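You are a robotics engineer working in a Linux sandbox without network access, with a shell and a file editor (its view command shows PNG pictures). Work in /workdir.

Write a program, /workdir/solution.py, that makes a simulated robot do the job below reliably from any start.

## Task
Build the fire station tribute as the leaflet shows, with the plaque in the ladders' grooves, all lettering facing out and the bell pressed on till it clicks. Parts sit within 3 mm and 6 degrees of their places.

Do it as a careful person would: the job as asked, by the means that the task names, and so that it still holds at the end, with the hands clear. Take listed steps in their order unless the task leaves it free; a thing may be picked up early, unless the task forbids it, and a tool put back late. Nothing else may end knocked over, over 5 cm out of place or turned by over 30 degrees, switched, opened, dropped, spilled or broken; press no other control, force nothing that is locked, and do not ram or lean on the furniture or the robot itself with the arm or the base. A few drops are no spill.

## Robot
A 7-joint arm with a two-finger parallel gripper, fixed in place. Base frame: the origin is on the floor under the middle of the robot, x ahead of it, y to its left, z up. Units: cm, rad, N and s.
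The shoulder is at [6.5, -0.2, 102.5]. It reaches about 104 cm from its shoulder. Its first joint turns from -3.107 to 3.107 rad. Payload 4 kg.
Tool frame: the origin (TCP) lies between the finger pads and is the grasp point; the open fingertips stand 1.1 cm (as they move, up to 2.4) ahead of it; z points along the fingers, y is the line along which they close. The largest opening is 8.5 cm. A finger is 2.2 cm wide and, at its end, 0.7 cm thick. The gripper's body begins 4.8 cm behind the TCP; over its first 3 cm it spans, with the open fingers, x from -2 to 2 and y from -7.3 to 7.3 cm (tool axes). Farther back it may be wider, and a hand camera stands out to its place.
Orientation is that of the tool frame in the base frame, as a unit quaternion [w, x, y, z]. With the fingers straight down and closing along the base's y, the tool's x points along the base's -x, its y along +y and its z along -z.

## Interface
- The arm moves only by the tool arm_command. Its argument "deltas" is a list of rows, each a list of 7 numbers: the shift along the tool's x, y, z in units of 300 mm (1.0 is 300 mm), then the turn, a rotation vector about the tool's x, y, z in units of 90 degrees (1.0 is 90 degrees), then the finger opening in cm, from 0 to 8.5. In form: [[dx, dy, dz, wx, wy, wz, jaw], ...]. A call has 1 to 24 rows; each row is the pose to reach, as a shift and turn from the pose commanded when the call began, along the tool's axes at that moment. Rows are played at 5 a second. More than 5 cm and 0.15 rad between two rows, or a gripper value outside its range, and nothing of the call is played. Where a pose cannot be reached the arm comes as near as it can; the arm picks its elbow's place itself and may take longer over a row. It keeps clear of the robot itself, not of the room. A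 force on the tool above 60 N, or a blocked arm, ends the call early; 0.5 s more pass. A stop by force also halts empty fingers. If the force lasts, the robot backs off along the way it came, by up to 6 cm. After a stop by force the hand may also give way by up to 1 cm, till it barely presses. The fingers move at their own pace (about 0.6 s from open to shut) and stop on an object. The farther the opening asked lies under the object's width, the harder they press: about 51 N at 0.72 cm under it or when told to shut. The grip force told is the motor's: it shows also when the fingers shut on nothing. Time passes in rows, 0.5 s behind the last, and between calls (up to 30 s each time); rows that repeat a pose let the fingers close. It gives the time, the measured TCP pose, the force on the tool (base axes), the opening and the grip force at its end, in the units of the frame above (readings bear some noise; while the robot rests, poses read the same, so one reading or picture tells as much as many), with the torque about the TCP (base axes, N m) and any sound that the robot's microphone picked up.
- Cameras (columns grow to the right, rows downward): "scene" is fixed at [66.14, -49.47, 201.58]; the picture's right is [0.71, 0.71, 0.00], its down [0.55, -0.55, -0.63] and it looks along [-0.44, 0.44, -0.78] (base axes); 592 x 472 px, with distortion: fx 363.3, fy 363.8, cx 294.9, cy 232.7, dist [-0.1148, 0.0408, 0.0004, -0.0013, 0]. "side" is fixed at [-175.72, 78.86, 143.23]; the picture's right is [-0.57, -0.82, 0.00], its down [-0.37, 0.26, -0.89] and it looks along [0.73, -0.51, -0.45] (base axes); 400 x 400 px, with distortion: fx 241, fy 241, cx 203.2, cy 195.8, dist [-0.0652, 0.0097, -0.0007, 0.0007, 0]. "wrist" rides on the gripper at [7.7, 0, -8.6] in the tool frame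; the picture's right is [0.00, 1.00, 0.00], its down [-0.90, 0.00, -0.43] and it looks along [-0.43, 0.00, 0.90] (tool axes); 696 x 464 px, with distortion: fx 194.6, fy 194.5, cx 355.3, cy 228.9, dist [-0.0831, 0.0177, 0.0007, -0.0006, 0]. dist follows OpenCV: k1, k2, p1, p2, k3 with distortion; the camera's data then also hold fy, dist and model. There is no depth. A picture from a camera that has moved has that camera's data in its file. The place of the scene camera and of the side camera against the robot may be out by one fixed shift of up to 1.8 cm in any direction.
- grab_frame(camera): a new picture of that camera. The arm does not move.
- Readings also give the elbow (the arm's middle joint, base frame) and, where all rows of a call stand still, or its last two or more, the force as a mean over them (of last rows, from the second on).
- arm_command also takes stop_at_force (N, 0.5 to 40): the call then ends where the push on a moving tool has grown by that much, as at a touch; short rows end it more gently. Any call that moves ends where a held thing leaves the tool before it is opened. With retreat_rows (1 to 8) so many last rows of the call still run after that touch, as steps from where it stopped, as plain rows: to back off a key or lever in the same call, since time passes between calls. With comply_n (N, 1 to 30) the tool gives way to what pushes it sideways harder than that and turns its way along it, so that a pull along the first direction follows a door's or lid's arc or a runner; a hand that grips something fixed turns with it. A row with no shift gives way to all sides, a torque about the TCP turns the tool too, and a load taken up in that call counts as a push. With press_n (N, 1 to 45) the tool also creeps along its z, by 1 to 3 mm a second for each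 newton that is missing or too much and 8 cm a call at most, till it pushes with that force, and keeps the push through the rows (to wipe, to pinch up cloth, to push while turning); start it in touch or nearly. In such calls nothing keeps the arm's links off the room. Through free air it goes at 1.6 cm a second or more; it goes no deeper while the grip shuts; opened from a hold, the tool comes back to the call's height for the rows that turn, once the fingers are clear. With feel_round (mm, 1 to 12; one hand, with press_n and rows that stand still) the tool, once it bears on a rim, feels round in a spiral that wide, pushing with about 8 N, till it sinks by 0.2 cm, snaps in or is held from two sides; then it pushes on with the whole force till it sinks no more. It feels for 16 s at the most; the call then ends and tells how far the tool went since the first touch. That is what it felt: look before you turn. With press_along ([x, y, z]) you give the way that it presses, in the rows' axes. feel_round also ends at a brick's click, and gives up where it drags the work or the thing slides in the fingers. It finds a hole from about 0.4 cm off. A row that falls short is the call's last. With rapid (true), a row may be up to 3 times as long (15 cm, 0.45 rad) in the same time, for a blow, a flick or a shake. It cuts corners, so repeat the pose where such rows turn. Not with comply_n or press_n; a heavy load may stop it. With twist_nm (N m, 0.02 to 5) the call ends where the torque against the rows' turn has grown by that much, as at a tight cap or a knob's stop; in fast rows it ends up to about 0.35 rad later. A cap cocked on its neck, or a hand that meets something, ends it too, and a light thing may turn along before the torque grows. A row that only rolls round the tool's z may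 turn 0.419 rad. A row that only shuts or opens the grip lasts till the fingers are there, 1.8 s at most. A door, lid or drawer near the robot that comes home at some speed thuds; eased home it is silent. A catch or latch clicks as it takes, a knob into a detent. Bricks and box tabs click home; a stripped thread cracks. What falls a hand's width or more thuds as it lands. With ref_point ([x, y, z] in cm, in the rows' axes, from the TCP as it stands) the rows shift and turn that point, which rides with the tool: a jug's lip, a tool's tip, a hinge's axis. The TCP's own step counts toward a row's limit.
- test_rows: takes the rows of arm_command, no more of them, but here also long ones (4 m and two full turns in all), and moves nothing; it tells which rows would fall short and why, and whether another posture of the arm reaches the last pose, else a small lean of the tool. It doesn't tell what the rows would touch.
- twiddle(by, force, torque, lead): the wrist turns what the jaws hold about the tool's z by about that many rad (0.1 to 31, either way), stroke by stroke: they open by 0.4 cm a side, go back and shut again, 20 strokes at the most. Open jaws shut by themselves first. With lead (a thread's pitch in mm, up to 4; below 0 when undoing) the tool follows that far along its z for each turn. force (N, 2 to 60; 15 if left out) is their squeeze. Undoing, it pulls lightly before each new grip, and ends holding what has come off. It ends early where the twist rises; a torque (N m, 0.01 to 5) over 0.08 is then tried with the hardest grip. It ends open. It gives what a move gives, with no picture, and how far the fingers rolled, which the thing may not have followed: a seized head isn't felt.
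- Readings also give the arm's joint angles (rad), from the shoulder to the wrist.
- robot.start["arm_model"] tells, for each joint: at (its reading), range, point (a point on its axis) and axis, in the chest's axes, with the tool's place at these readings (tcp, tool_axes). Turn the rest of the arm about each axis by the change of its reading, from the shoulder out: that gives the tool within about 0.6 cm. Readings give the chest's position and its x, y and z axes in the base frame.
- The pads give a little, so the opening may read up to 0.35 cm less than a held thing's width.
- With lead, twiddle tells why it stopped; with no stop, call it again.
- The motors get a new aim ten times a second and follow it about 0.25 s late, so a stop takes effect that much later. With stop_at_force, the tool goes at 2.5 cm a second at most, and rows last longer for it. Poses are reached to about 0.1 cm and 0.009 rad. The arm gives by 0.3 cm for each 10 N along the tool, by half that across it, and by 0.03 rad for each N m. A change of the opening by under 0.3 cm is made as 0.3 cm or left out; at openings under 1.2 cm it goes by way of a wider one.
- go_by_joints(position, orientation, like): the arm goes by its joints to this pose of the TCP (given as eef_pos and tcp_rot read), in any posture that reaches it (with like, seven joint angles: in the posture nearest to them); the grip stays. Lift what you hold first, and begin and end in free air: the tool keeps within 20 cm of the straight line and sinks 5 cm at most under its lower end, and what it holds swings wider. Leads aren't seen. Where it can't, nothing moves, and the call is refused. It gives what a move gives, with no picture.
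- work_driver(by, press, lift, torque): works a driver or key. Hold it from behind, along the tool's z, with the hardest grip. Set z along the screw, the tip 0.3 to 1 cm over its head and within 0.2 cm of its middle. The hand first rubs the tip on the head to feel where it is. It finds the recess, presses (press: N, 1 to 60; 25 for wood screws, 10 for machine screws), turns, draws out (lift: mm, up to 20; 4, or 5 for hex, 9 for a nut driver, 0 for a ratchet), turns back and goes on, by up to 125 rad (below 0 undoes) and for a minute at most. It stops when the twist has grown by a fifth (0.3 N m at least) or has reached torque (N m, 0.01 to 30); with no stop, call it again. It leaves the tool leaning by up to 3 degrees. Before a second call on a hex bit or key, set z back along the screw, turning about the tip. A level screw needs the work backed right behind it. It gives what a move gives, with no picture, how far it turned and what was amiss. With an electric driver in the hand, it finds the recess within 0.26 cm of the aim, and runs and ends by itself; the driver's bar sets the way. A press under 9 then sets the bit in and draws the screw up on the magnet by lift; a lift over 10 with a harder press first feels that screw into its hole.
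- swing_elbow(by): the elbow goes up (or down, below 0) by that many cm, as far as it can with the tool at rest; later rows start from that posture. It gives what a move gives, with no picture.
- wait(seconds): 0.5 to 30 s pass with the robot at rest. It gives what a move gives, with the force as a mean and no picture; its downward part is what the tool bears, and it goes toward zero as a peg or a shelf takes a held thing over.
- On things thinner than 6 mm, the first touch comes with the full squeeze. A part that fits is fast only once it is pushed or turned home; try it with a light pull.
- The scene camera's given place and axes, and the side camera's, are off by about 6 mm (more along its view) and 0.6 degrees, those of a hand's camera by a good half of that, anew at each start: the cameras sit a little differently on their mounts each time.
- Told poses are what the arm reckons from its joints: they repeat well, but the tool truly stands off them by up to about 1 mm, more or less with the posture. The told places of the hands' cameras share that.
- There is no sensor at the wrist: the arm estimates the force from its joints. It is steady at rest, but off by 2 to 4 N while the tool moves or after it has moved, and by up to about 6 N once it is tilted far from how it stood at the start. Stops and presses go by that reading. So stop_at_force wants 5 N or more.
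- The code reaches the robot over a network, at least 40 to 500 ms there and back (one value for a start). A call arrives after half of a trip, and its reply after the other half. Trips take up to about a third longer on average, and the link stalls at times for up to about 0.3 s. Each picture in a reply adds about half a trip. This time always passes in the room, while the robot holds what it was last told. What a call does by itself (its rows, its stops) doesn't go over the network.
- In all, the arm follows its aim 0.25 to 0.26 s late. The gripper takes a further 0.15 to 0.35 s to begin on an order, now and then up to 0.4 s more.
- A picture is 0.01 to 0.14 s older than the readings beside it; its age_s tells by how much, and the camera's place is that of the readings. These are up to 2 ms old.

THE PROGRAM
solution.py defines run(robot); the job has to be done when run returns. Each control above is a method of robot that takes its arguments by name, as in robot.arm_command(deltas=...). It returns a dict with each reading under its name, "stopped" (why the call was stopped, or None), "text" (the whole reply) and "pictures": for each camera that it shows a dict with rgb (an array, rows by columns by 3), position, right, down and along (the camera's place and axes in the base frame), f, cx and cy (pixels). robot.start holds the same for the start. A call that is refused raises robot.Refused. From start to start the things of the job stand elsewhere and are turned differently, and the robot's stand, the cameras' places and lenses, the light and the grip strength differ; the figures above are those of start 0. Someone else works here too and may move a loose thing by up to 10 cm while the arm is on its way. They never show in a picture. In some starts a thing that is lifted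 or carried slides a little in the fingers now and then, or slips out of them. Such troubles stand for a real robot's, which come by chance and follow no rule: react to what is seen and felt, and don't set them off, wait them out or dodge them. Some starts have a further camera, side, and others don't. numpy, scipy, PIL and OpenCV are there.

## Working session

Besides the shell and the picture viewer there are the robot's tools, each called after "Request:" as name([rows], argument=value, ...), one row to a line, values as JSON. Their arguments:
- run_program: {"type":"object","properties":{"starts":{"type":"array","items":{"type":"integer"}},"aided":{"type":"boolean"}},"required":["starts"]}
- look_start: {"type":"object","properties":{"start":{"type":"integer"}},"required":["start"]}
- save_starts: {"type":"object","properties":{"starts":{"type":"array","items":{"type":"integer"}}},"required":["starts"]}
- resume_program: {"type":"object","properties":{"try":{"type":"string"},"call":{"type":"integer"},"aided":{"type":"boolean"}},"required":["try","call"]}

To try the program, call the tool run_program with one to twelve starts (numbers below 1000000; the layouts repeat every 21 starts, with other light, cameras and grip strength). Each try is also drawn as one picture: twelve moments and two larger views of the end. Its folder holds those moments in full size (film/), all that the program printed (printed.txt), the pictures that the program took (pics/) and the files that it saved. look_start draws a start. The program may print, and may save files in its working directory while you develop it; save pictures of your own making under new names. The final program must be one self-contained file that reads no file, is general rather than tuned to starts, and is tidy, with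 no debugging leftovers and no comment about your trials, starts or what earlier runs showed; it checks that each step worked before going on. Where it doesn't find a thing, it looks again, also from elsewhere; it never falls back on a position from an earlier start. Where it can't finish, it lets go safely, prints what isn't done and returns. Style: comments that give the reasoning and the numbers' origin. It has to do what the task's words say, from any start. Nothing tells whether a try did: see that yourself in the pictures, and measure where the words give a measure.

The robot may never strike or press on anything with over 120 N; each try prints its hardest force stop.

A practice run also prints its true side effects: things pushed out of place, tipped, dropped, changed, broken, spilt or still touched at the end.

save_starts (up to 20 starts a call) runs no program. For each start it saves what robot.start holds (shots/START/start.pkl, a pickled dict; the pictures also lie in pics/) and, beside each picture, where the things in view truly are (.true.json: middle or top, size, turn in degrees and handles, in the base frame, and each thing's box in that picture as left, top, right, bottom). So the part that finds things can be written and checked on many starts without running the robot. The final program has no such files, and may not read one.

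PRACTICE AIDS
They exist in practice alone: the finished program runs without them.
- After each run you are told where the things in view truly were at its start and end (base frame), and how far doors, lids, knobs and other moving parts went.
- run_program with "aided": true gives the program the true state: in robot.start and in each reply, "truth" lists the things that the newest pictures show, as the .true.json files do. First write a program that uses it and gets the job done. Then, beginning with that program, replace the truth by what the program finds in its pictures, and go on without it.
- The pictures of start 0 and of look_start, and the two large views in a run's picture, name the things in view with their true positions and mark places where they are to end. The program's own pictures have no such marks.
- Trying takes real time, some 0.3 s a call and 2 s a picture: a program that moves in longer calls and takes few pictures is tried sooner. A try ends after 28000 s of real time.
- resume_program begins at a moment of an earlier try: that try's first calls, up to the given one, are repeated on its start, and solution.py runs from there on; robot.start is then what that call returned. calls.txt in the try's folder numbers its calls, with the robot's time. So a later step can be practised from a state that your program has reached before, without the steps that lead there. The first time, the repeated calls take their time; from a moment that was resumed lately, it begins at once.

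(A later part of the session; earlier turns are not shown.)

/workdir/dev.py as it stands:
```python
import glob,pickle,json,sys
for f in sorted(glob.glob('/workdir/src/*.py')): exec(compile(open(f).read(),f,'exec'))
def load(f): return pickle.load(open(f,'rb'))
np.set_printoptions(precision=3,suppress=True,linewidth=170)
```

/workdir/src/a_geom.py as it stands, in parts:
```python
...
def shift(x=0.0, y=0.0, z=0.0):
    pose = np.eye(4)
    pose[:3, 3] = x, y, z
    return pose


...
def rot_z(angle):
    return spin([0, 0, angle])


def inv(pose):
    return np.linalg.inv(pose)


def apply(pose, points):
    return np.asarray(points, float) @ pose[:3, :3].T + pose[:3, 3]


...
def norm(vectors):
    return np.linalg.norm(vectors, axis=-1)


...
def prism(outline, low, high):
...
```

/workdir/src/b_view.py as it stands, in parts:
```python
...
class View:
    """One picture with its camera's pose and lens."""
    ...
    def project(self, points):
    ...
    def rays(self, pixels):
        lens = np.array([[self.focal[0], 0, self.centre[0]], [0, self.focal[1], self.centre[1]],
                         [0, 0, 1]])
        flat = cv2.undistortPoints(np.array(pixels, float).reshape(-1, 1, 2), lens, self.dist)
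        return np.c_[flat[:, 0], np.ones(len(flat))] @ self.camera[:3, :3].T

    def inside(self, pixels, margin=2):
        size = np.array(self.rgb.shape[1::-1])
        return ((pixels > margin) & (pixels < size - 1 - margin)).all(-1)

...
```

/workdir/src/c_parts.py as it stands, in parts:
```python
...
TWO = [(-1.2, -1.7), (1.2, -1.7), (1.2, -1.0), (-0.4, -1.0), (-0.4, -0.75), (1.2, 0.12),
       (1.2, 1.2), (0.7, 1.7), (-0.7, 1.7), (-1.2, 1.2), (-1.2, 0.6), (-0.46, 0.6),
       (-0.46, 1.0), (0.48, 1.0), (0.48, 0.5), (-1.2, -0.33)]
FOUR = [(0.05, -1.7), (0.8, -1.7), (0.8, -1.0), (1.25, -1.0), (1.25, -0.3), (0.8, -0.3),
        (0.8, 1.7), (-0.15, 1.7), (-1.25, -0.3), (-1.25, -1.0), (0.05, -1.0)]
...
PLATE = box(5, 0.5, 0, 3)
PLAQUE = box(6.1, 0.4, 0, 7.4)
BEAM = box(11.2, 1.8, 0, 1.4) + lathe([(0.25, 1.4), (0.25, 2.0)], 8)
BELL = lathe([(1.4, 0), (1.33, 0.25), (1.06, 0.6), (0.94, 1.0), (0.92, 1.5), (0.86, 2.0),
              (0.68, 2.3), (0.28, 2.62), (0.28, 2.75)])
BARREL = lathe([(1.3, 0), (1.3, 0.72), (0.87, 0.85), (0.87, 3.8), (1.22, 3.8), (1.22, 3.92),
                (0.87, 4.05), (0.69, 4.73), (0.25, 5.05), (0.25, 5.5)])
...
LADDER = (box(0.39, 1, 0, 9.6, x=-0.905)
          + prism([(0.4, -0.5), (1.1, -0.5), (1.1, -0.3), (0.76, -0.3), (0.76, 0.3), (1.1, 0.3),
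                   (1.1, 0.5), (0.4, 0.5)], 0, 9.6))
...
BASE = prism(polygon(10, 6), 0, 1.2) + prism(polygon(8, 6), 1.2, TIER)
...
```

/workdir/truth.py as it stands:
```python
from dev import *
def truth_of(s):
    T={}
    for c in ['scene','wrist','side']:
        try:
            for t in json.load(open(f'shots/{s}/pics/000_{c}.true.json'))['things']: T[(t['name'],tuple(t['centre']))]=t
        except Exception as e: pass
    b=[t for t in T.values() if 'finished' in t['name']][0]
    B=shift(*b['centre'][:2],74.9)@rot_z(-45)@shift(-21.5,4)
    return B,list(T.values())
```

Request:
run_program(starts=[24,13,15,17,5,10,39], aided=true)

```text
start 24: the program ran to its end; ended at 94 s after 51 calls; force stops 0; side effects: none; picture: runs/011_start24/film.png
truly, at the start (base frame, cm): black name plate middle [40.9, 62.8, 76.4], turned -45.0 degrees; gold name plate middle [31.0, 52.9, 76.4], turned -45.0 degrees; white name plate middle [35.9, 57.8, 76.4], turned -45.0 degrees; gold number two block middle [33.5, 54.9, 75.6], turned -123.0 degrees; gold number four block middle [38.6, 33.9, 75.4], turned -22.0 degrees; grooved model ladder middle [72.0, 37.3, 79.7], turned -45.0 degrees; grooved model ladder middle [77.3, 32.0, 79.7], turned -45.0 degrees; finished plaque middle [68.4, 28.2, 78.6], turned -45.0 degrees; red top beam middle [73.3, 19.7, 75.9], turned -102.0 degrees; yellow model hydrant middle [45.6, 54.4, 77.6], turned 9.0 degrees; gold model bell middle [52.7, 22.9, 76.3], turned -83.0 degrees; blue project board middle [53.2, 43.4, 75.1], turned -45.0 degrees; large red hexagon base middle [56.1, 46.2, 76.4], turned -45.0 degrees
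truly, at the end (base frame, cm): black name plate middle [40.9, 62.8, 76.4], turned -45.0 degrees; gold name plate middle [31.0, 52.9, 76.4], turned -45.0 degrees; white name plate middle [35.9, 57.8, 76.4], turned -45.0 degrees; gold number two block middle [33.5, 54.9, 75.6], turned -123.0 degrees; gold number four block middle [38.6, 33.9, 75.4], turned -22.0 degrees; grooved model ladder middle [72.0, 37.3, 79.7], turned -45.0 degrees; grooved model ladder middle [77.3, 32.0, 79.7], turned -45.0 degrees; finished plaque middle [68.4, 28.2, 78.6], turned -45.0 degrees; red top beam middle [73.3, 19.7, 75.9], turned -102.0 degrees; yellow model hydrant middle [45.6, 54.4, 77.6], turned 9.0 degrees; gold model bell middle [52.7, 22.9, 76.3], turned -83.0 degrees; large red hexagon base middle [56.1, 46.2, 76.4], turned -45.0 degrees; blue project board middle [53.2, 43.4, 75.1], turned -45.0 degrees; leaflet middle [77.9, 60.8, 87.3], turned -40.0 degrees
cal [-0.29 -0.16 -0.3  -0.06  0.07 -0.25] [ 56.14  46.17  74.84   0.01   0.01 -44.95] 0.62

start 13: the program ran to its end; ended at 92 s after 52 calls; force stops 0; side effects: none; picture: runs/011_start13/film.png
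truly, at the start (base frame, cm): black name plate middle [30.3, 52.2, 76.4], turned -45.0 degrees; gold name plate middle [20.4, 42.3, 76.4], turned -45.0 degrees; white name plate middle [25.3, 47.2, 76.4], turned -45.0 degrees; gold number four block middle [54.9, 10.1, 75.6], turned -133.0 degrees; grooved model ladder middle [61.4, 26.7, 79.7], turned -45.0 degrees; grooved model ladder middle [66.7, 21.4, 79.7], turned -45.0 degrees; finished plaque middle [57.8, 17.5, 78.6], turned -45.0 degrees; red top beam middle [48.1, 15.3, 75.9], turned 48.0 degrees; yellow model hydrant middle [34.5, 55.2, 77.6], turned -40.0 degrees; gold model bell middle [68.7, 13.5, 76.3], turned 151.0 degrees; blue project board middle [42.6, 32.7, 75.1], turned -45.0 degrees; large red hexagon base middle [45.5, 35.6, 76.4], turned -45.0 degrees
truly, at the end (base frame, cm): black name plate middle [30.3, 52.2, 76.4], turned -45.0 degrees; gold name plate middle [20.4, 42.3, 76.4], turned -45.0 degrees; white name plate middle [25.3, 47.2, 76.4], turned -45.0 degrees; gold number two block middle [37.5, 62.1, 75.4], turned -32.0 degrees; grooved model ladder middle [61.4, 26.7, 79.7], turned -45.0 degrees; grooved model ladder middle [66.7, 21.4, 79.7], turned -45.0 degrees; finished plaque middle [57.8, 17.5, 78.6], turned -45.0 degrees; red top beam middle [48.1, 15.3, 75.9], turned 48.0 degrees; yellow model hydrant middle [34.5, 55.2, 77.6], turned -40.0 degrees; gold model bell middle [68.7, 13.5, 76.3], turned 151.0 degrees; leaflet middle [66.7, 51.5, 87.3], turned -41.0 degrees; large red hexagon base middle [45.5, 35.6, 76.4], turned -45.0 degrees; blue project board middle [42.6, 32.7, 75.1], turned -45.0 degrees; white tub middle [28.4, 90.1, 75.1], turned -45.0 degrees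; black packet middle [19.7, 86.8, 74.9], turned -42.0 degrees; small red hexagon middle [12.9, 80.8, 74.8], turned -45.0 degrees
truly, parts that move: brown kit box inner wall turns from 90 (shut) to 0 (open) degrees: -0 at the start, -0 to -0 on the way, -0 at the end
cal [-0.22  0.21 -0.35  0.02  0.15 -0.39] [ 45.55  35.63  74.89   0.    -0.   -44.84] 0.65

start 15: the program ran to its end; ended at 84 s after 51 calls; force stops 0; side effects: none; picture: runs/011_start15/film.png
truly, at the start (base frame, cm): black name plate middle [30.3, 66.3, 76.4], turned -45.0 degrees; gold name plate middle [20.4, 56.4, 76.4], turned -45.0 degrees; white name plate middle [25.3, 61.4, 76.4], turned -45.0 degrees; gold number two block middle [27.7, 54.0, 75.6], turned 32.0 degrees; gold number four block middle [74.0, 38.5, 75.6], turned 92.0 degrees; grooved model ladder middle [61.4, 40.9, 79.7], turned -45.0 degrees; grooved model ladder middle [66.7, 35.6, 79.7], turned -45.0 degrees; finished plaque middle [57.8, 31.7, 78.6], turned -45.0 degrees; red top beam middle [39.7, 33.5, 75.9], turned 108.0 degrees; yellow model hydrant middle [30.0, 73.4, 77.6], turned 78.0 degrees; gold model bell middle [57.6, 20.0, 76.3], turned -78.0 degrees; blue project board middle [42.6, 46.9, 75.1], turned -45.0 degrees; large red hexagon base middle [45.5, 49.7, 76.4], turned -45.0 degrees
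truly, at the end (base frame, cm): black name plate middle [30.3, 66.3, 76.4], turned -45.0 degrees; gold name plate middle [20.4, 56.4, 76.4], turned -45.0 degrees; white name plate middle [25.3, 61.4, 76.4], turned -45.0 degrees; gold number two block middle [27.7, 54.0, 75.6], turned 32.0 degrees; gold number four block middle [74.0, 38.5, 75.6], turned 92.0 degrees; grooved model ladder middle [61.4, 40.9, 79.7], turned -45.0 degrees; grooved model ladder middle [66.7, 35.6, 79.7], turned -45.0 degrees; finished plaque middle [57.8, 31.7, 78.6], turned -45.0 degrees; red top beam middle [39.7, 33.5, 75.9], turned 108.0 degrees; yellow model hydrant middle [30.0, 73.4, 77.6], turned 78.0 degrees; gold model bell middle [57.6, 20.0, 76.3], turned -78.0 degrees; large red hexagon base middle [45.5, 49.7, 76.4], turned -45.0 degrees; blue project board middle [42.6, 46.9, 75.1], turned -45.0 degrees; leaflet middle [61.6, 71.1, 87.3], turned -48.0 degrees; small red hexagon middle [12.9, 95.0, 74.8], turned -45.0 degrees; black packet middle [19.7, 100.9, 74.9], turned -42.0 degrees
cal [-0.15 -0.11 -0.19 -0.07  0.43 -0.08] [ 45.4   49.72  74.85  -0.01  -0.01 -44.91] 0.68

start 17: the program ran to its end; ended at 74 s after 51 calls; force stops 0; side effects: none; picture: runs/011_start17/film.png
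truly, at the start (base frame, cm): black name plate middle [26.7, 62.8, 76.4], turned -45.0 degrees; gold name plate middle [16.8, 52.9, 76.4], turned -45.0 degrees; white name plate middle [21.8, 57.8, 76.4], turned -45.0 degrees; gold number two block middle [26.2, 37.9, 75.6], turned 96.0 degrees; gold number four block middle [18.6, 42.7, 75.6], turned 26.0 degrees; grooved model ladder middle [57.8, 37.3, 79.7], turned -45.0 degrees; grooved model ladder middle [63.1, 32.0, 79.7], turned -45.0 degrees; finished plaque middle [54.3, 28.1, 78.6], turned -45.0 degrees; red top beam middle [50.3, 34.2, 75.9], turned -139.0 degrees; yellow model hydrant middle [22.4, 61.7, 77.6], turned -41.0 degrees; gold model bell middle [33.9, 30.2, 76.3], turned 57.0 degrees; blue project board middle [39.1, 43.3, 75.1], turned -45.0 degrees; large red hexagon base middle [41.9, 46.2, 76.4], turned -45.0 degrees
truly, at the end (base frame, cm): black name plate middle [26.7, 62.8, 76.4], turned -45.0 degrees; gold name plate middle [16.8, 52.9, 76.4], turned -45.0 degrees; white name plate middle [21.8, 57.8, 76.4], turned -45.0 degrees; gold number two block middle [26.2, 37.9, 75.6], turned 96.0 degrees; gold number four block middle [18.6, 42.7, 75.6], turned 26.0 degrees; grooved model ladder middle [57.8, 37.3, 79.7], turned -45.0 degrees; grooved model ladder middle [63.1, 32.0, 79.7], turned -45.0 degrees; finished plaque middle [54.3, 28.1, 78.6], turned -45.0 degrees; red top beam middle [50.3, 34.2, 75.9], turned -139.0 degrees; yellow model hydrant middle [22.4, 61.7, 77.6], turned -41.0 degrees; gold model bell middle [33.9, 30.2, 76.3], turned 57.0 degrees; large red hexagon base middle [41.9, 46.2, 76.4], turned -45.0 degrees; blue project board middle [39.1, 43.3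, 75.1], turned -45.0 degrees; leaflet middle [64.8, 61.4, 87.3], turned -46.0 degrees; small red hexagon middle [9.4, 91.4, 74.8], turned -45.0 degrees; black packet middle [16.2, 97.4, 74.9], turned -42.0 degrees
cal [ 0.37  0.03  0.04 -0.28  0.16  0.09] [ 41.95  46.1   74.85   0.     0.02 -45.06] 0.7

start 5: the program ran to its end; ended at 86 s after 51 calls; force stops 0; side effects: none; picture: runs/011_start5/film.png
truly, at the start (base frame, cm): black name plate middle [30.3, 59.3, 76.4], turned -45.0 degrees; gold name plate middle [20.4, 49.4, 76.4], turned -45.0 degrees; white name plate middle [25.3, 54.3, 76.4], turned -45.0 degrees; gold number two block middle [42.2, 20.6, 75.6], turned -2.0 degrees; gold number four block middle [75.5, 29.4, 75.6], turned -39.0 degrees; grooved model ladder middle [61.4, 33.8, 79.7], turned -45.0 degrees; grooved model ladder middle [66.7, 28.5, 79.7], turned -45.0 degrees; finished plaque middle [57.8, 24.6, 78.6], turned -45.0 degrees; red top beam middle [57.8, 28.6, 75.9], turned -43.0 degrees; yellow model hydrant middle [19.5, 41.5, 77.6], turned -38.0 degrees; blue project board middle [42.6, 39.8, 75.1], turned -45.0 degrees; large red hexagon base middle [45.5, 42.6, 76.4], turned -45.0 degrees
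truly, at the end (base frame, cm): black name plate middle [30.3, 59.3, 76.4], turned -45.0 degrees; gold name plate middle [20.4, 49.4, 76.4], turned -45.0 degrees; white name plate middle [25.3, 54.3, 76.4], turned -45.0 degrees; gold number two block middle [42.2, 20.6, 75.6], turned -2.0 degrees; gold number four block middle [75.5, 29.4, 75.6], turned -39.0 degrees; grooved model ladder middle [61.4, 33.8, 79.7], turned -45.0 degrees; grooved model ladder middle [66.7, 28.5, 79.7], turned -45.0 degrees; finished plaque middle [57.8, 24.6, 78.6], turned -45.0 degrees; red top beam middle [57.8, 28.6, 75.9], turned -43.0 degrees; yellow model hydrant middle [19.5, 41.5, 77.6], turned -38.0 degrees; gold model bell middle [47.4, 18.0, 76.3], turned 36.0 degrees; large red hexagon base middle [45.5, 42.6, 76.4], turned -45.0 degrees; blue project board middle [42.6, 39.8, 75.1], turned -45.0 degrees; leaflet middle [62.8, 59.1, 87.3], turned -46.0 degrees
cal [-0.04 -0.05 -0.1   0.01  0.04 -0.06] [ 45.48  42.72  74.87   0.01  -0.   -44.93] 0.63

start 10: the program ran to its end; ended at 46 s after 52 calls; force stops 0; side effects: none; picture: runs/011_start10/film.png
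truly, at the start (base frame, cm): black name plate middle [33.8, 62.8, 76.4], turned -45.0 degrees; gold name plate middle [23.9, 52.9, 76.4], turned -45.0 degrees; white name plate middle [28.8, 57.8, 76.4], turned -45.0 degrees; gold number two block middle [30.0, 61.0, 75.6], turned -122.0 degrees; gold number four block middle [47.4, 25.2, 75.6], turned -134.0 degrees; grooved model ladder middle [64.9, 37.3, 79.7], turned -45.0 degrees; grooved model ladder middle [70.2, 32.0, 79.7], turned -45.0 degrees; finished plaque middle [61.4, 28.2, 78.6], turned -45.0 degrees; red top beam middle [58.0, 32.7, 75.9], turned -137.0 degrees; yellow model hydrant middle [39.0, 65.2, 77.6], turned -60.0 degrees; gold model bell middle [42.7, 32.4, 76.3], turned -47.0 degrees
truly, at the end (base frame, cm): black name plate middle [33.8, 62.8, 76.4], turned -45.0 degrees; gold name plate middle [23.9, 52.9, 76.4], turned -45.0 degrees; white name plate middle [28.8, 57.8, 76.4], turned -45.0 degrees; gold number two block middle [30.0, 61.0, 75.6], turned -122.0 degrees; gold number four block middle [47.4, 25.2, 75.6], turned -134.0 degrees; grooved model ladder middle [64.9, 37.3, 79.7], turned -45.0 degrees; grooved model ladder middle [70.2, 32.0, 79.7], turned -45.0 degrees; finished plaque middle [61.4, 28.2, 78.6], turned -45.0 degrees; red top beam middle [58.0, 32.7, 75.9], turned -137.0 degrees; yellow model hydrant middle [39.0, 65.2, 77.6], turned -60.0 degrees; gold model bell middle [42.7, 32.4, 76.3], turned -47.0 degrees; blue project board middle [46.2, 43.4, 75.1], turned -45.0 degrees; large red hexagon base middle [49.0, 46.2, 76.4], turned -45.0 degrees; leaflet middle [69.1, 61.7, 87.3], turned -45.0 degrees
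cal [-0.21  0.04 -0.08  0.6  -0.09 -0.25] [ 48.76  46.11  74.8   -0.    -0.   -44.72] 0.64

start 39: the program ran to its end; ended at 80 s after 52 calls; force stops 0; side effects: none; picture: runs/011_start39/film.png
truly, at the start (base frame, cm): black name plate middle [33.8, 62.8, 76.4], turned -45.0 degrees; gold name plate middle [23.9, 52.9, 76.4], turned -45.0 degrees; white name plate middle [28.8, 57.8, 76.4], turned -45.0 degrees; gold number two block middle [27.3, 70.1, 75.6], turned 81.0 degrees; grooved model ladder middle [64.9, 37.3, 79.7], turned -45.0 degrees; grooved model ladder middle [70.2, 32.0, 79.7], turned -45.0 degrees; finished plaque middle [61.4, 28.2, 78.6], turned -45.0 degrees; red top beam middle [37.3, 31.6, 75.9], turned 106.0 degrees; yellow model hydrant middle [14.8, 53.9, 77.6], turned 157.0 degrees; gold model bell middle [65.2, 22.8, 76.3], turned -68.0 degrees; blue project board middle [46.2, 43.4, 75.1], turned -45.0 degrees
truly, at the end (base frame, cm): black name plate middle [33.8, 62.8, 76.4], turned -45.0 degrees; white name plate middle [28.8, 57.8, 76.4], turned -45.0 degrees; gold number two block middle [27.3, 70.1, 75.6], turned 81.0 degrees; gold number four block middle [75.9, 33.1, 75.6], turned -109.0 degrees; grooved model ladder middle [64.9, 37.3, 79.7], turned -45.0 degrees; grooved model ladder middle [70.2, 32.0, 79.7], turned -45.0 degrees; finished plaque middle [61.4, 28.2, 78.6], turned -45.0 degrees; red top beam middle [37.3, 31.6, 75.9], turned 106.0 degrees; yellow model hydrant middle [14.8, 53.9, 77.6], turned 157.0 degrees; gold model bell middle [65.2, 22.8, 76.3], turned -68.0 degrees; large red hexagon base middle [49.0, 46.2, 76.4], turned -45.0 degrees; blue project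 board middle [46.2, 43.4, 75.1], turned -45.0 degrees; leaflet middle [71.4, 59.5, 87.3], turned -48.0 degrees
truly, parts that move: brown kit box left front ear turns from 90 (shut) to 0 (open) degrees: -0 at the start, -0 to -0 on the way, -0 at the end; brown kit box inner wall turns from 90 (shut) to 0 (open) degrees: -0 at the start, -0 to -0 on the way, -0 at the end
cal [ 0.43  0.21 -0.19  0.04  0.15 -0.29] [ 49.01  46.14  74.83   0.     0.   -44.74] 0.65
```

```bash
cd /workdir; cat >> truth.py <<'E'
def unpack(d,off):
    v=View.__new__(View); v.__dict__.update(d); v.rgb=v.rgb.astype(np.float32); v.camera=v.told@off; return v
def survey(run):
    d=load(glob.glob(f'runs/{run}/survey.pkl')[0]); o=d['off']
    d['cal']=[unpack(v,o) for v in d['cal']]; d['sur']=[unpack(v,o) for v in d['sur']]
    d['close']={k:[unpack(v,o) for v in L] for k,L in d.get('close',{}).items()}
    return d
def tile(ims,n):
    h=max(i.shape[0] for i in ims);w=max(i.shape[1] for i in ims)
    ims=[np.pad(i,((0,h-i.shape[0]),(0,w-i.shape[1]),(0,0))) for i in ims]
    while len(ims)%n: ims.append(ims[0]*0)
    return np.vstack([np.hstack(ims[i:i+n]) for i in range(0,len(ims),n)])
def bgr(v): return np.ascontiguousarray(v.rgb[:,:,::-1].astype(np.uint8))
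RUNS=sorted(f.split('/')[1] for f in glob.glob('runs/01[01]*/survey.pkl'))
E
cat > t8.py <<'E'
from truth import *
print(RUNS)
cv2.imwrite('pics/m.png',tile([bgr(survey(r)['sur'][k])[:330] for r,k in zip(RUNS,[0,1,4,5,7,3,6,8])],2))
E
python t8.py
```

```text
['010_start2', '011_start10', '011_start13', '011_start15', '011_start17', '011_start24', '011_start39', '011_start5']
```

View /workdir/pics/m.png

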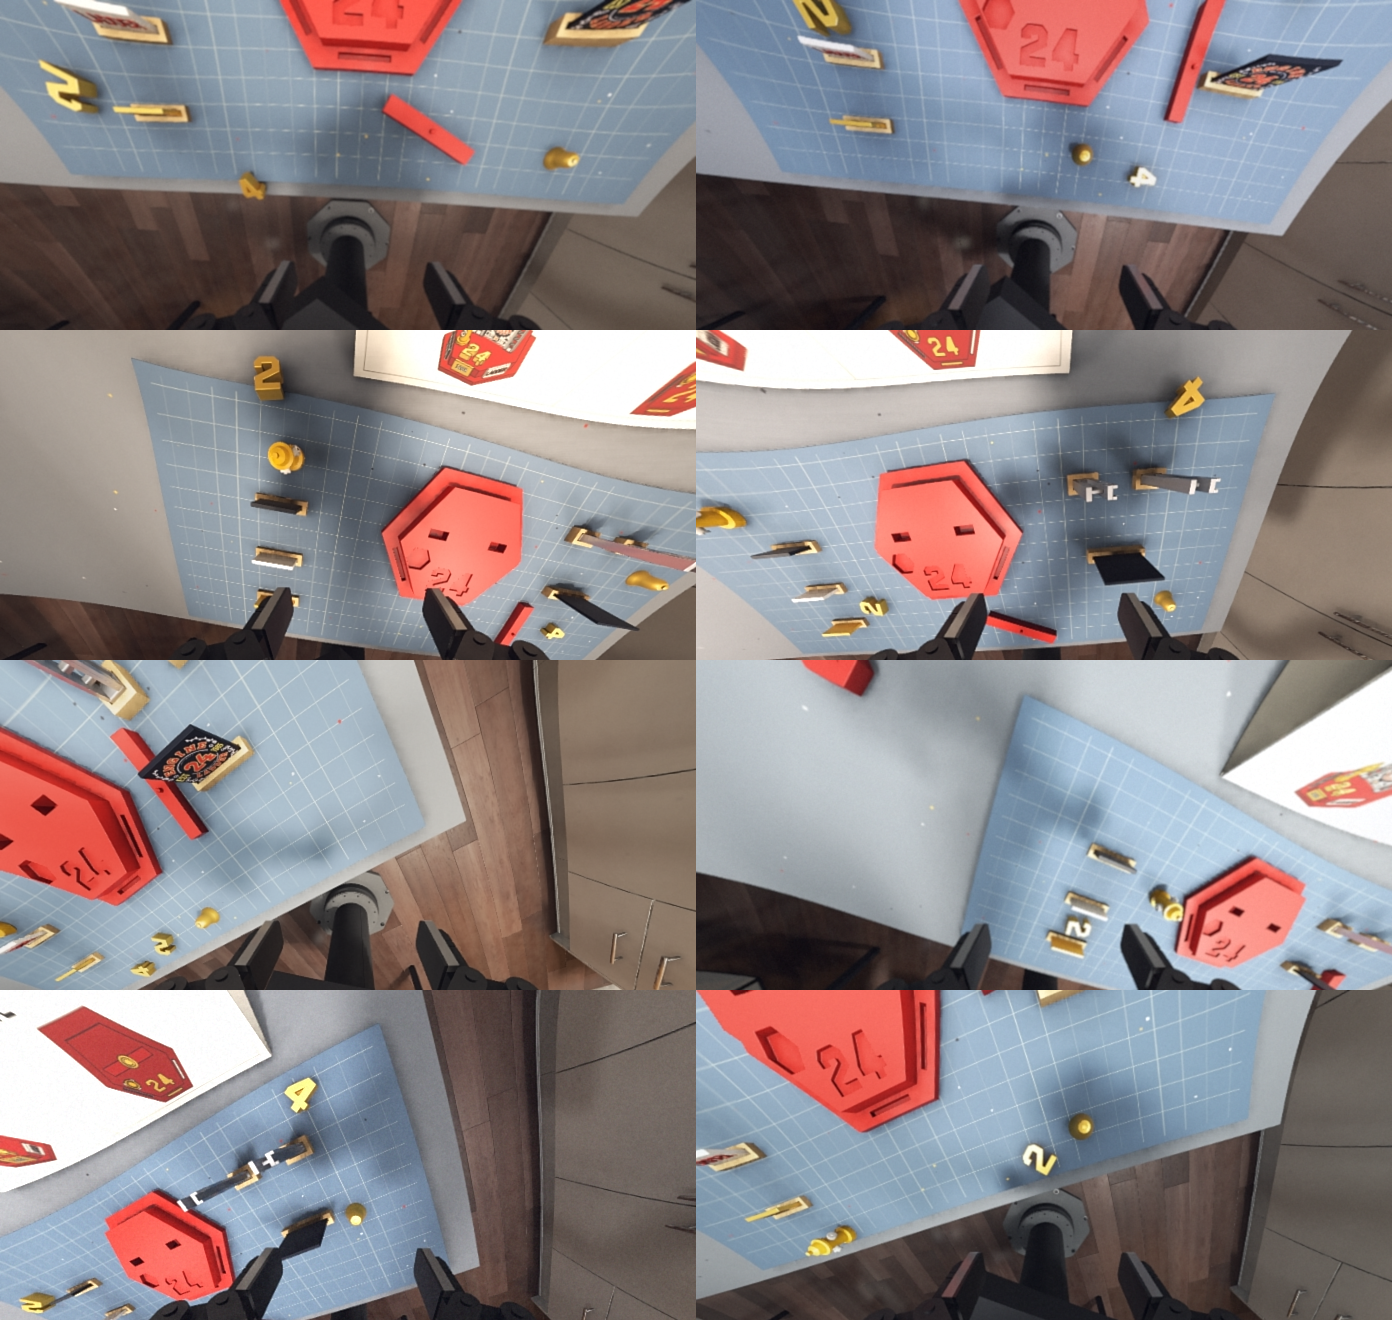

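```bash
cd /workdir; cat >> truth.py <<'E'
SHAPES={'name plate':PLATE,'plaque':PLAQUE,'beam':BEAM,'bell':BELL,'hydrant':BARREL,'grooved':LADDER,'two':prism(TWO,0,1.4),'four':prism(FOUR,0,1.4),'large red':BASE}
def true_things(d):
    out=[]
    for t in d['truth']:
        for k,sh in SHAPES.items():
            if k in t['name']:
                p=shift(*t['centre'][:2],74.9)@rot_z(t['yaw'])
                if k=='hydrant': p=p@shift(0,.16)
                if not any(n==t['name'] and norm(q[:3,3]-p[:3,3])<1 for n,_,q,_ in out): out.append((t['name'],sh,p,t['tilt']))
    return out
def render(v,sh,pose):
    m=np.zeros(v.rgb.shape[:2],np.uint8)
    T=apply(pose,sh.triangles) if isinstance(sh,Shape) else sh
    for t in v.project(T): 
        if np.abs(t).max()<3000: cv2.fillConvexPoly(m,np.round(t*16).astype(np.int32),1,shift=4)
    return m
E
cat > t8.py <<'E'
from truth import *
S={}
for r in RUNS:
    d=survey(r); B=d['base']; TT=true_things(d)
    for v in d['sur']:
        fm=cv2.dilate(render(v,v.fingers,None),np.ones((7,7),np.uint8))
        M=[render(v,sh,p) for n,sh,p,t in TT]; tot=sum(M)
        g=np.stack(np.meshgrid(np.arange(-36,36,.7),np.arange(-19,11,.7),[0]),-1).reshape(-1,3)
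        px=v.project(apply(B,g)); ok=v.inside(px); px=px[ok].round().astype(int); c=v.rgb[px[:,1],px[:,0]][fm[px[:,1],px[:,0]]==0]
        ref=np.median(c,0); L=np.log((v.rgb+8)/(ref+8))
        F=np.stack([L[...,0]-L[...,2],L[...,1]-(L[...,0]+L[...,2])/2,L.mean(2)],-1)
        for (n,sh,p,t),m in zip(TT,M):
            k=(cv2.erode(m,np.ones((3,3),np.uint8))>0)&(tot==1)&(fm==0)
            S.setdefault(n,[]).append(F[k])
        k=(cv2.dilate(tot,np.ones((15,15),np.uint8))==0)[px[:,1],px[:,0]]&(fm[px[:,1],px[:,0]]==0)
        S.setdefault('board',[]).append(F[px[:,1],px[:,0]][k])
        g=np.stack(np.meshgrid(np.arange(-48,-40,.5),np.arange(-19,11,.7),[-.9]),-1).reshape(-1,3)
        px=v.project(apply(B,g)); px=px[v.inside(px)].round().astype(int); t=F[px[:,1],px[:,0]][fm[px[:,1],px[:,0]]==0]
        S.setdefault('table',[]).append(t)
        if v is d['sur'][3]: print(r,ref,np.median(t,0))
        g=np.array([[x+dx,y+dy,h] for x,y,h,l,w in [(-22.5,1,.65,2.8,.6),(-22.5,-6,.65,2.8,.6),(21.5,-4,1.35,3.3,.5)] for dx in np.arange(-l,l,.3) for dy in (-w,w)])
        px=v.project(apply(B,g)); px=px[v.inside(px)].round().astype(int); S.setdefault('wood',[]).append(F[px[:,1],px[:,0]][(fm+tot)[px[:,1],px[:,0]]==0])
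ims=[]
for n,L in S.items():
    F=np.concatenate(L)
    for j,rg in ((1,(-.8,.8)),(2,(-2.5,1))):
        H=np.histogram2d(F[:,j],F[:,0],(90,110),(rg,(-.5,2.5)))[0][::-1]
        im=cv2.resize((255*(np.log1p(H)/np.log1p(H.max()))).astype(np.uint8),None,fx=2.4,fy=2.4,interpolation=0); im=cv2.applyColorMap(im,cv2.COLORMAP_JET)
        for x in np.arange(0,2.5,.5): cv2.line(im,(int((x+.5)/3*264),0),(int((x+.5)/3*264),216),(120,120,120))
        for y in np.arange(-2,1,.5): yy=int((rg[1]-y)/(rg[1]-rg[0])*216); cv2.line(im,(0,yy),(264,yy),(255,255,255) if y==0 else (120,120,120))
        cv2.putText(im,n[:18]+[' ',' G',' L'][j],(2,12),0,.45,(255,255,255)); ims.append(im)
cv2.imwrite('pics/m.png',tile(ims,6))
E
python t8.py
```

```text
010_start2 [114. 118. 130.] [0.167 0.026 0.1  ]
011_start10 [153. 156. 179.] [0.075 0.039 0.016]
011_start13 [157. 138. 142.] [0.018 0.073 0.011]
011_start15 [121. 124. 137.] [0.174 0.03  0.177]
011_start17 [164. 162. 174.] [ 0.062  0.047 -0.044]
011_start24 [174. 184. 202.] [ 0.088  0.024 -0.035]
011_start39 [166. 171. 193.] [0.117 0.034 0.056]
011_start5 [121. 130. 149.] [ 0.12   0.036 -0.107]
```

View /workdir/pics/m.png

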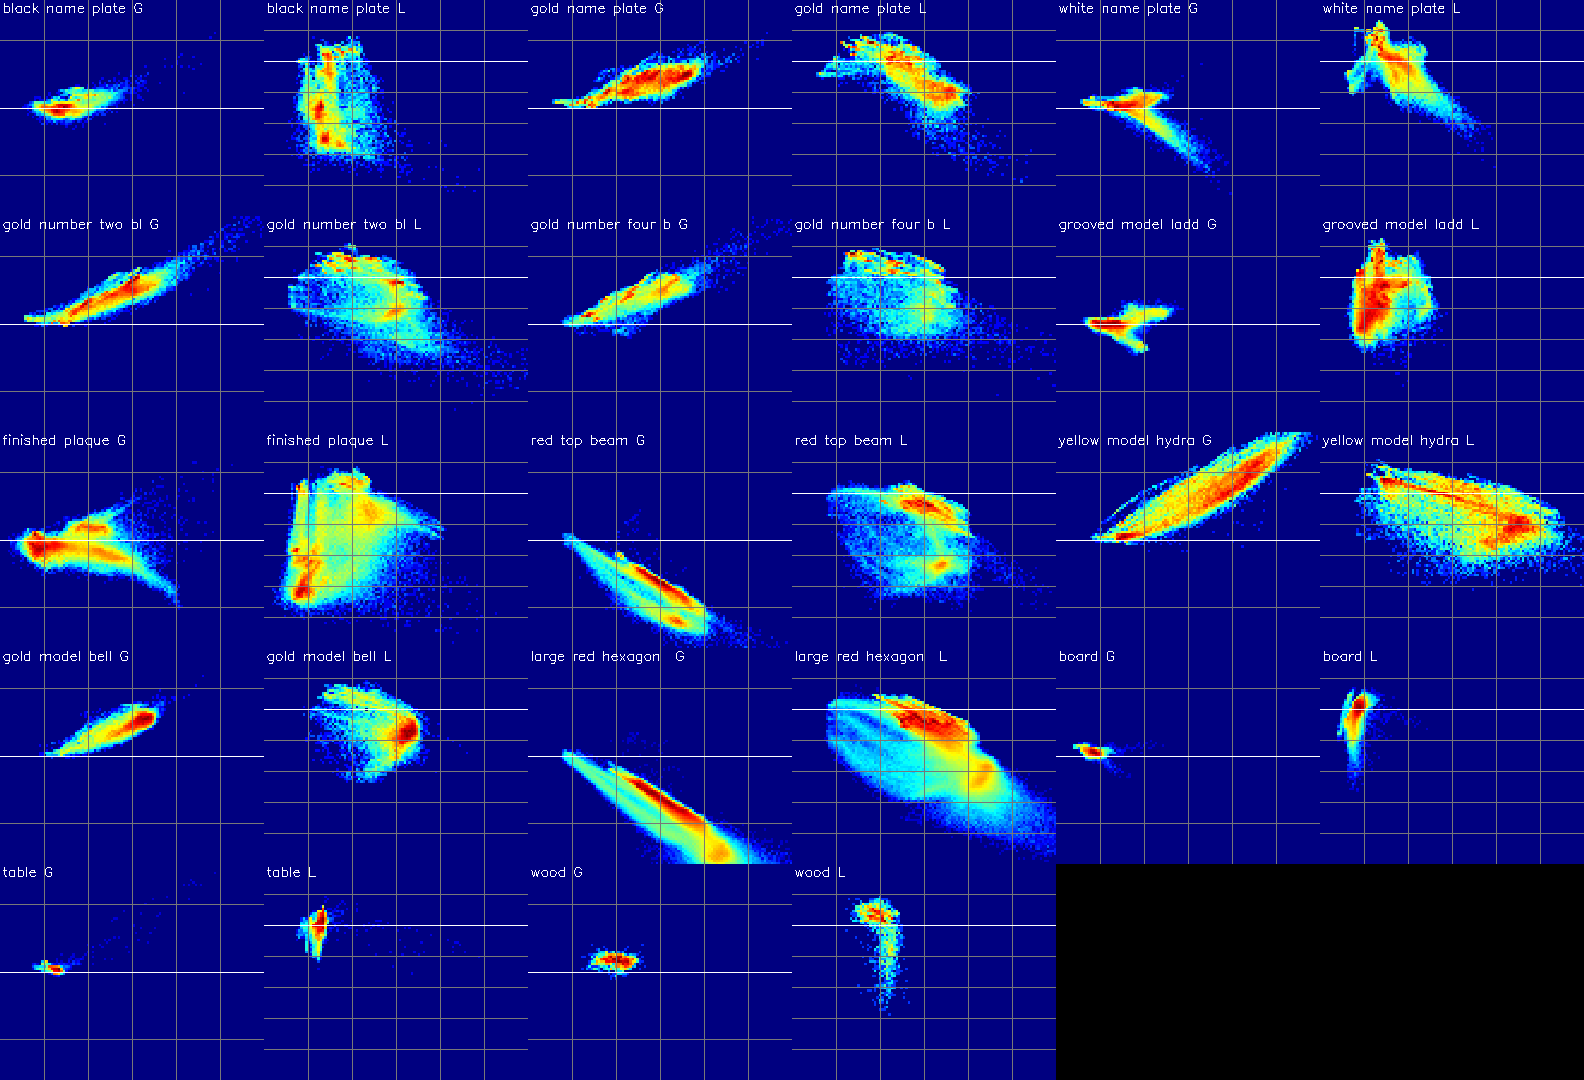

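```bash
cd /workdir; cat > t9.py <<'E'
from truth import *
import time
def ramp(x,a,b): return np.clip((x-a)/(b-a),0,1)
def paint(v,outline):
    m=np.zeros(v.rgb.shape[:2],np.uint8); cv2.fillPoly(m,[np.round(np.clip(v.project(outline),-3000,3000)).astype(np.int32)],1); return m>0
def maps(v,B):
    fm=cv2.dilate(render(v,v.fingers,None),np.ones((5,5),np.uint8))>0
    h,w=fm.shape; yy,xx=np.mgrid[:h,:w]
    fm|=yy>.8*h
    r=v.rays(np.c_[xx.ravel(),yy.ravel()])@B[:3,:3]; e=apply(inv(B),v.eye)
    g=(e+r*(e[2]/np.maximum(-r[:,2:],1e-3))).reshape(h,w,3)
    onb=(abs(g[...,0])<37.7)&(abs(g[...,1]+4)<16.2)
    L=np.log(cv2.GaussianBlur(v.rgb,(0,0),.6)+8)
    s=L[onb&~fm&(norm(g)>13)]; s=s[s[:,0]-s[:,2]<np.percentile(s[:,0]-s[:,2],75)]
    F=lambda L:np.stack([L[...,0]-L[...,2],L[...,1]-(L[...,0]+L[...,2])/2,L.mean(-1)],-1)
    warm,green,lum=(F(L)-np.median(F(s),0)).transpose(2,0,1)
    fg=np.maximum.reduce([ramp(warm,np.where(onb,.1,.4),np.where(onb,.25,.6)),ramp(-lum,.6,1.0),ramp(lum,.25,.45)])
    fg[fm]=np.nan
    return fg.astype(np.float32),warm,green,lum
if __name__=='__main__':
  ims=[]
  for r in RUNS[:8:2]:
    d=survey(r); B=d['base']; t=time.time()
    u=np.arange(-41,41,.2); w=np.arange(16,-24,-.2); out=[]
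    M=[maps(v,B)[0] for v in d['sur']]
    for z in (.4,1.2,2.5,6.5):
        P=apply(B,np.stack(np.broadcast_arrays(u[None],w[:,None],z),-1)); S=[]
        for v,m in zip(d['sur'],M):
            S.append(cv2.remap(m,v.project(P).astype(np.float32),None,cv2.INTER_LINEAR,borderValue=np.nan))
        S=np.array(S); n=np.isfinite(S).sum(0)
        h=np.nansum(S,0)/(n+.3)
        out.append((255*h**3).astype(np.uint8))
    ims+=out; print(time.time()-t)
  cv2.imwrite('pics/m.png',tile(ims,4))
E
python t9.py
```

```text
0.6168501377105713
0.621692419052124
0.542445182800293
0.5546586513519287Traceback (most recent call last):
  File "/workdir/t9.py", line 34, in <module>
    cv2.imwrite('pics/m.png',tile(ims,4))
                             ~~~~^^^^^^^
  File "/workdir/truth.py", line 20, in tile
    ims=[np.pad(i,((0,h-i.shape[0]),(0,w-i.shape[1]),(0,0))) for i in ims]
         ~~~~~~^^^^^^^^^^^^^^^^^^^^^^^^^^^^^^^^^^^^^^^^^^^^^
    pad_width = _as_pairs(pad_width, array.ndim, as_index=True)
    return np.broadcast_to(x, (ndim, 2)).tolist()
           ~~~~~~~~~~~~~~~^^^^^^^^^^^^^^
    return _broadcast_to(array, shape, subok=subok, readonly=True)
    it = np.nditer(
        (array,), flags=['multi_index', 'refs_ok', 'zerosize_ok'] + extras,
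        op_flags=['readonly'], itershape=shape, order='C')
ValueError: operands could not be broadcast together with remapped shapes [original->remapped]: (3,2)  and requested shape (2,2)
```

View /workdir/pics/m.png

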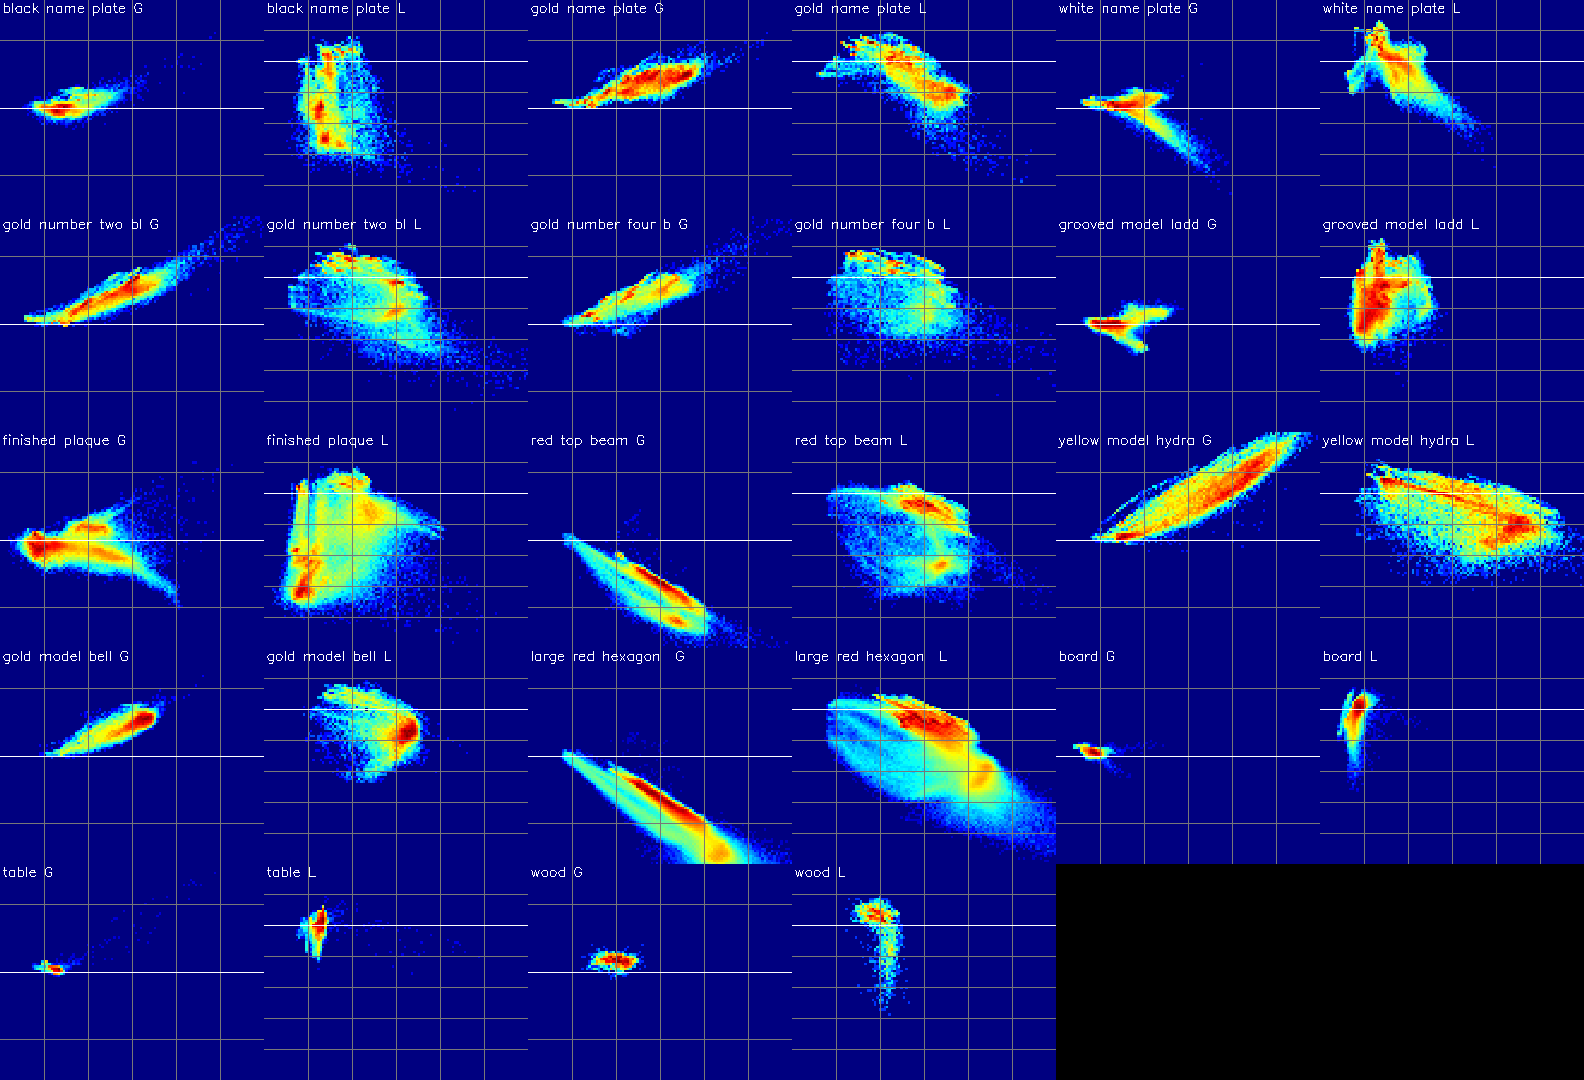

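```bash
cd /workdir; sed -i 's/^    h=max(i.shape\[0\] for i in ims)/    ims=[i if i.ndim==3 else np.dstack([i]*3) for i in ims]\n    h=max(i.shape[0] for i in ims)/' truth.py; python t9.py
```

```text
0.5734958648681641
0.5837810039520264
0.547544002532959
0.5755212306976318
```

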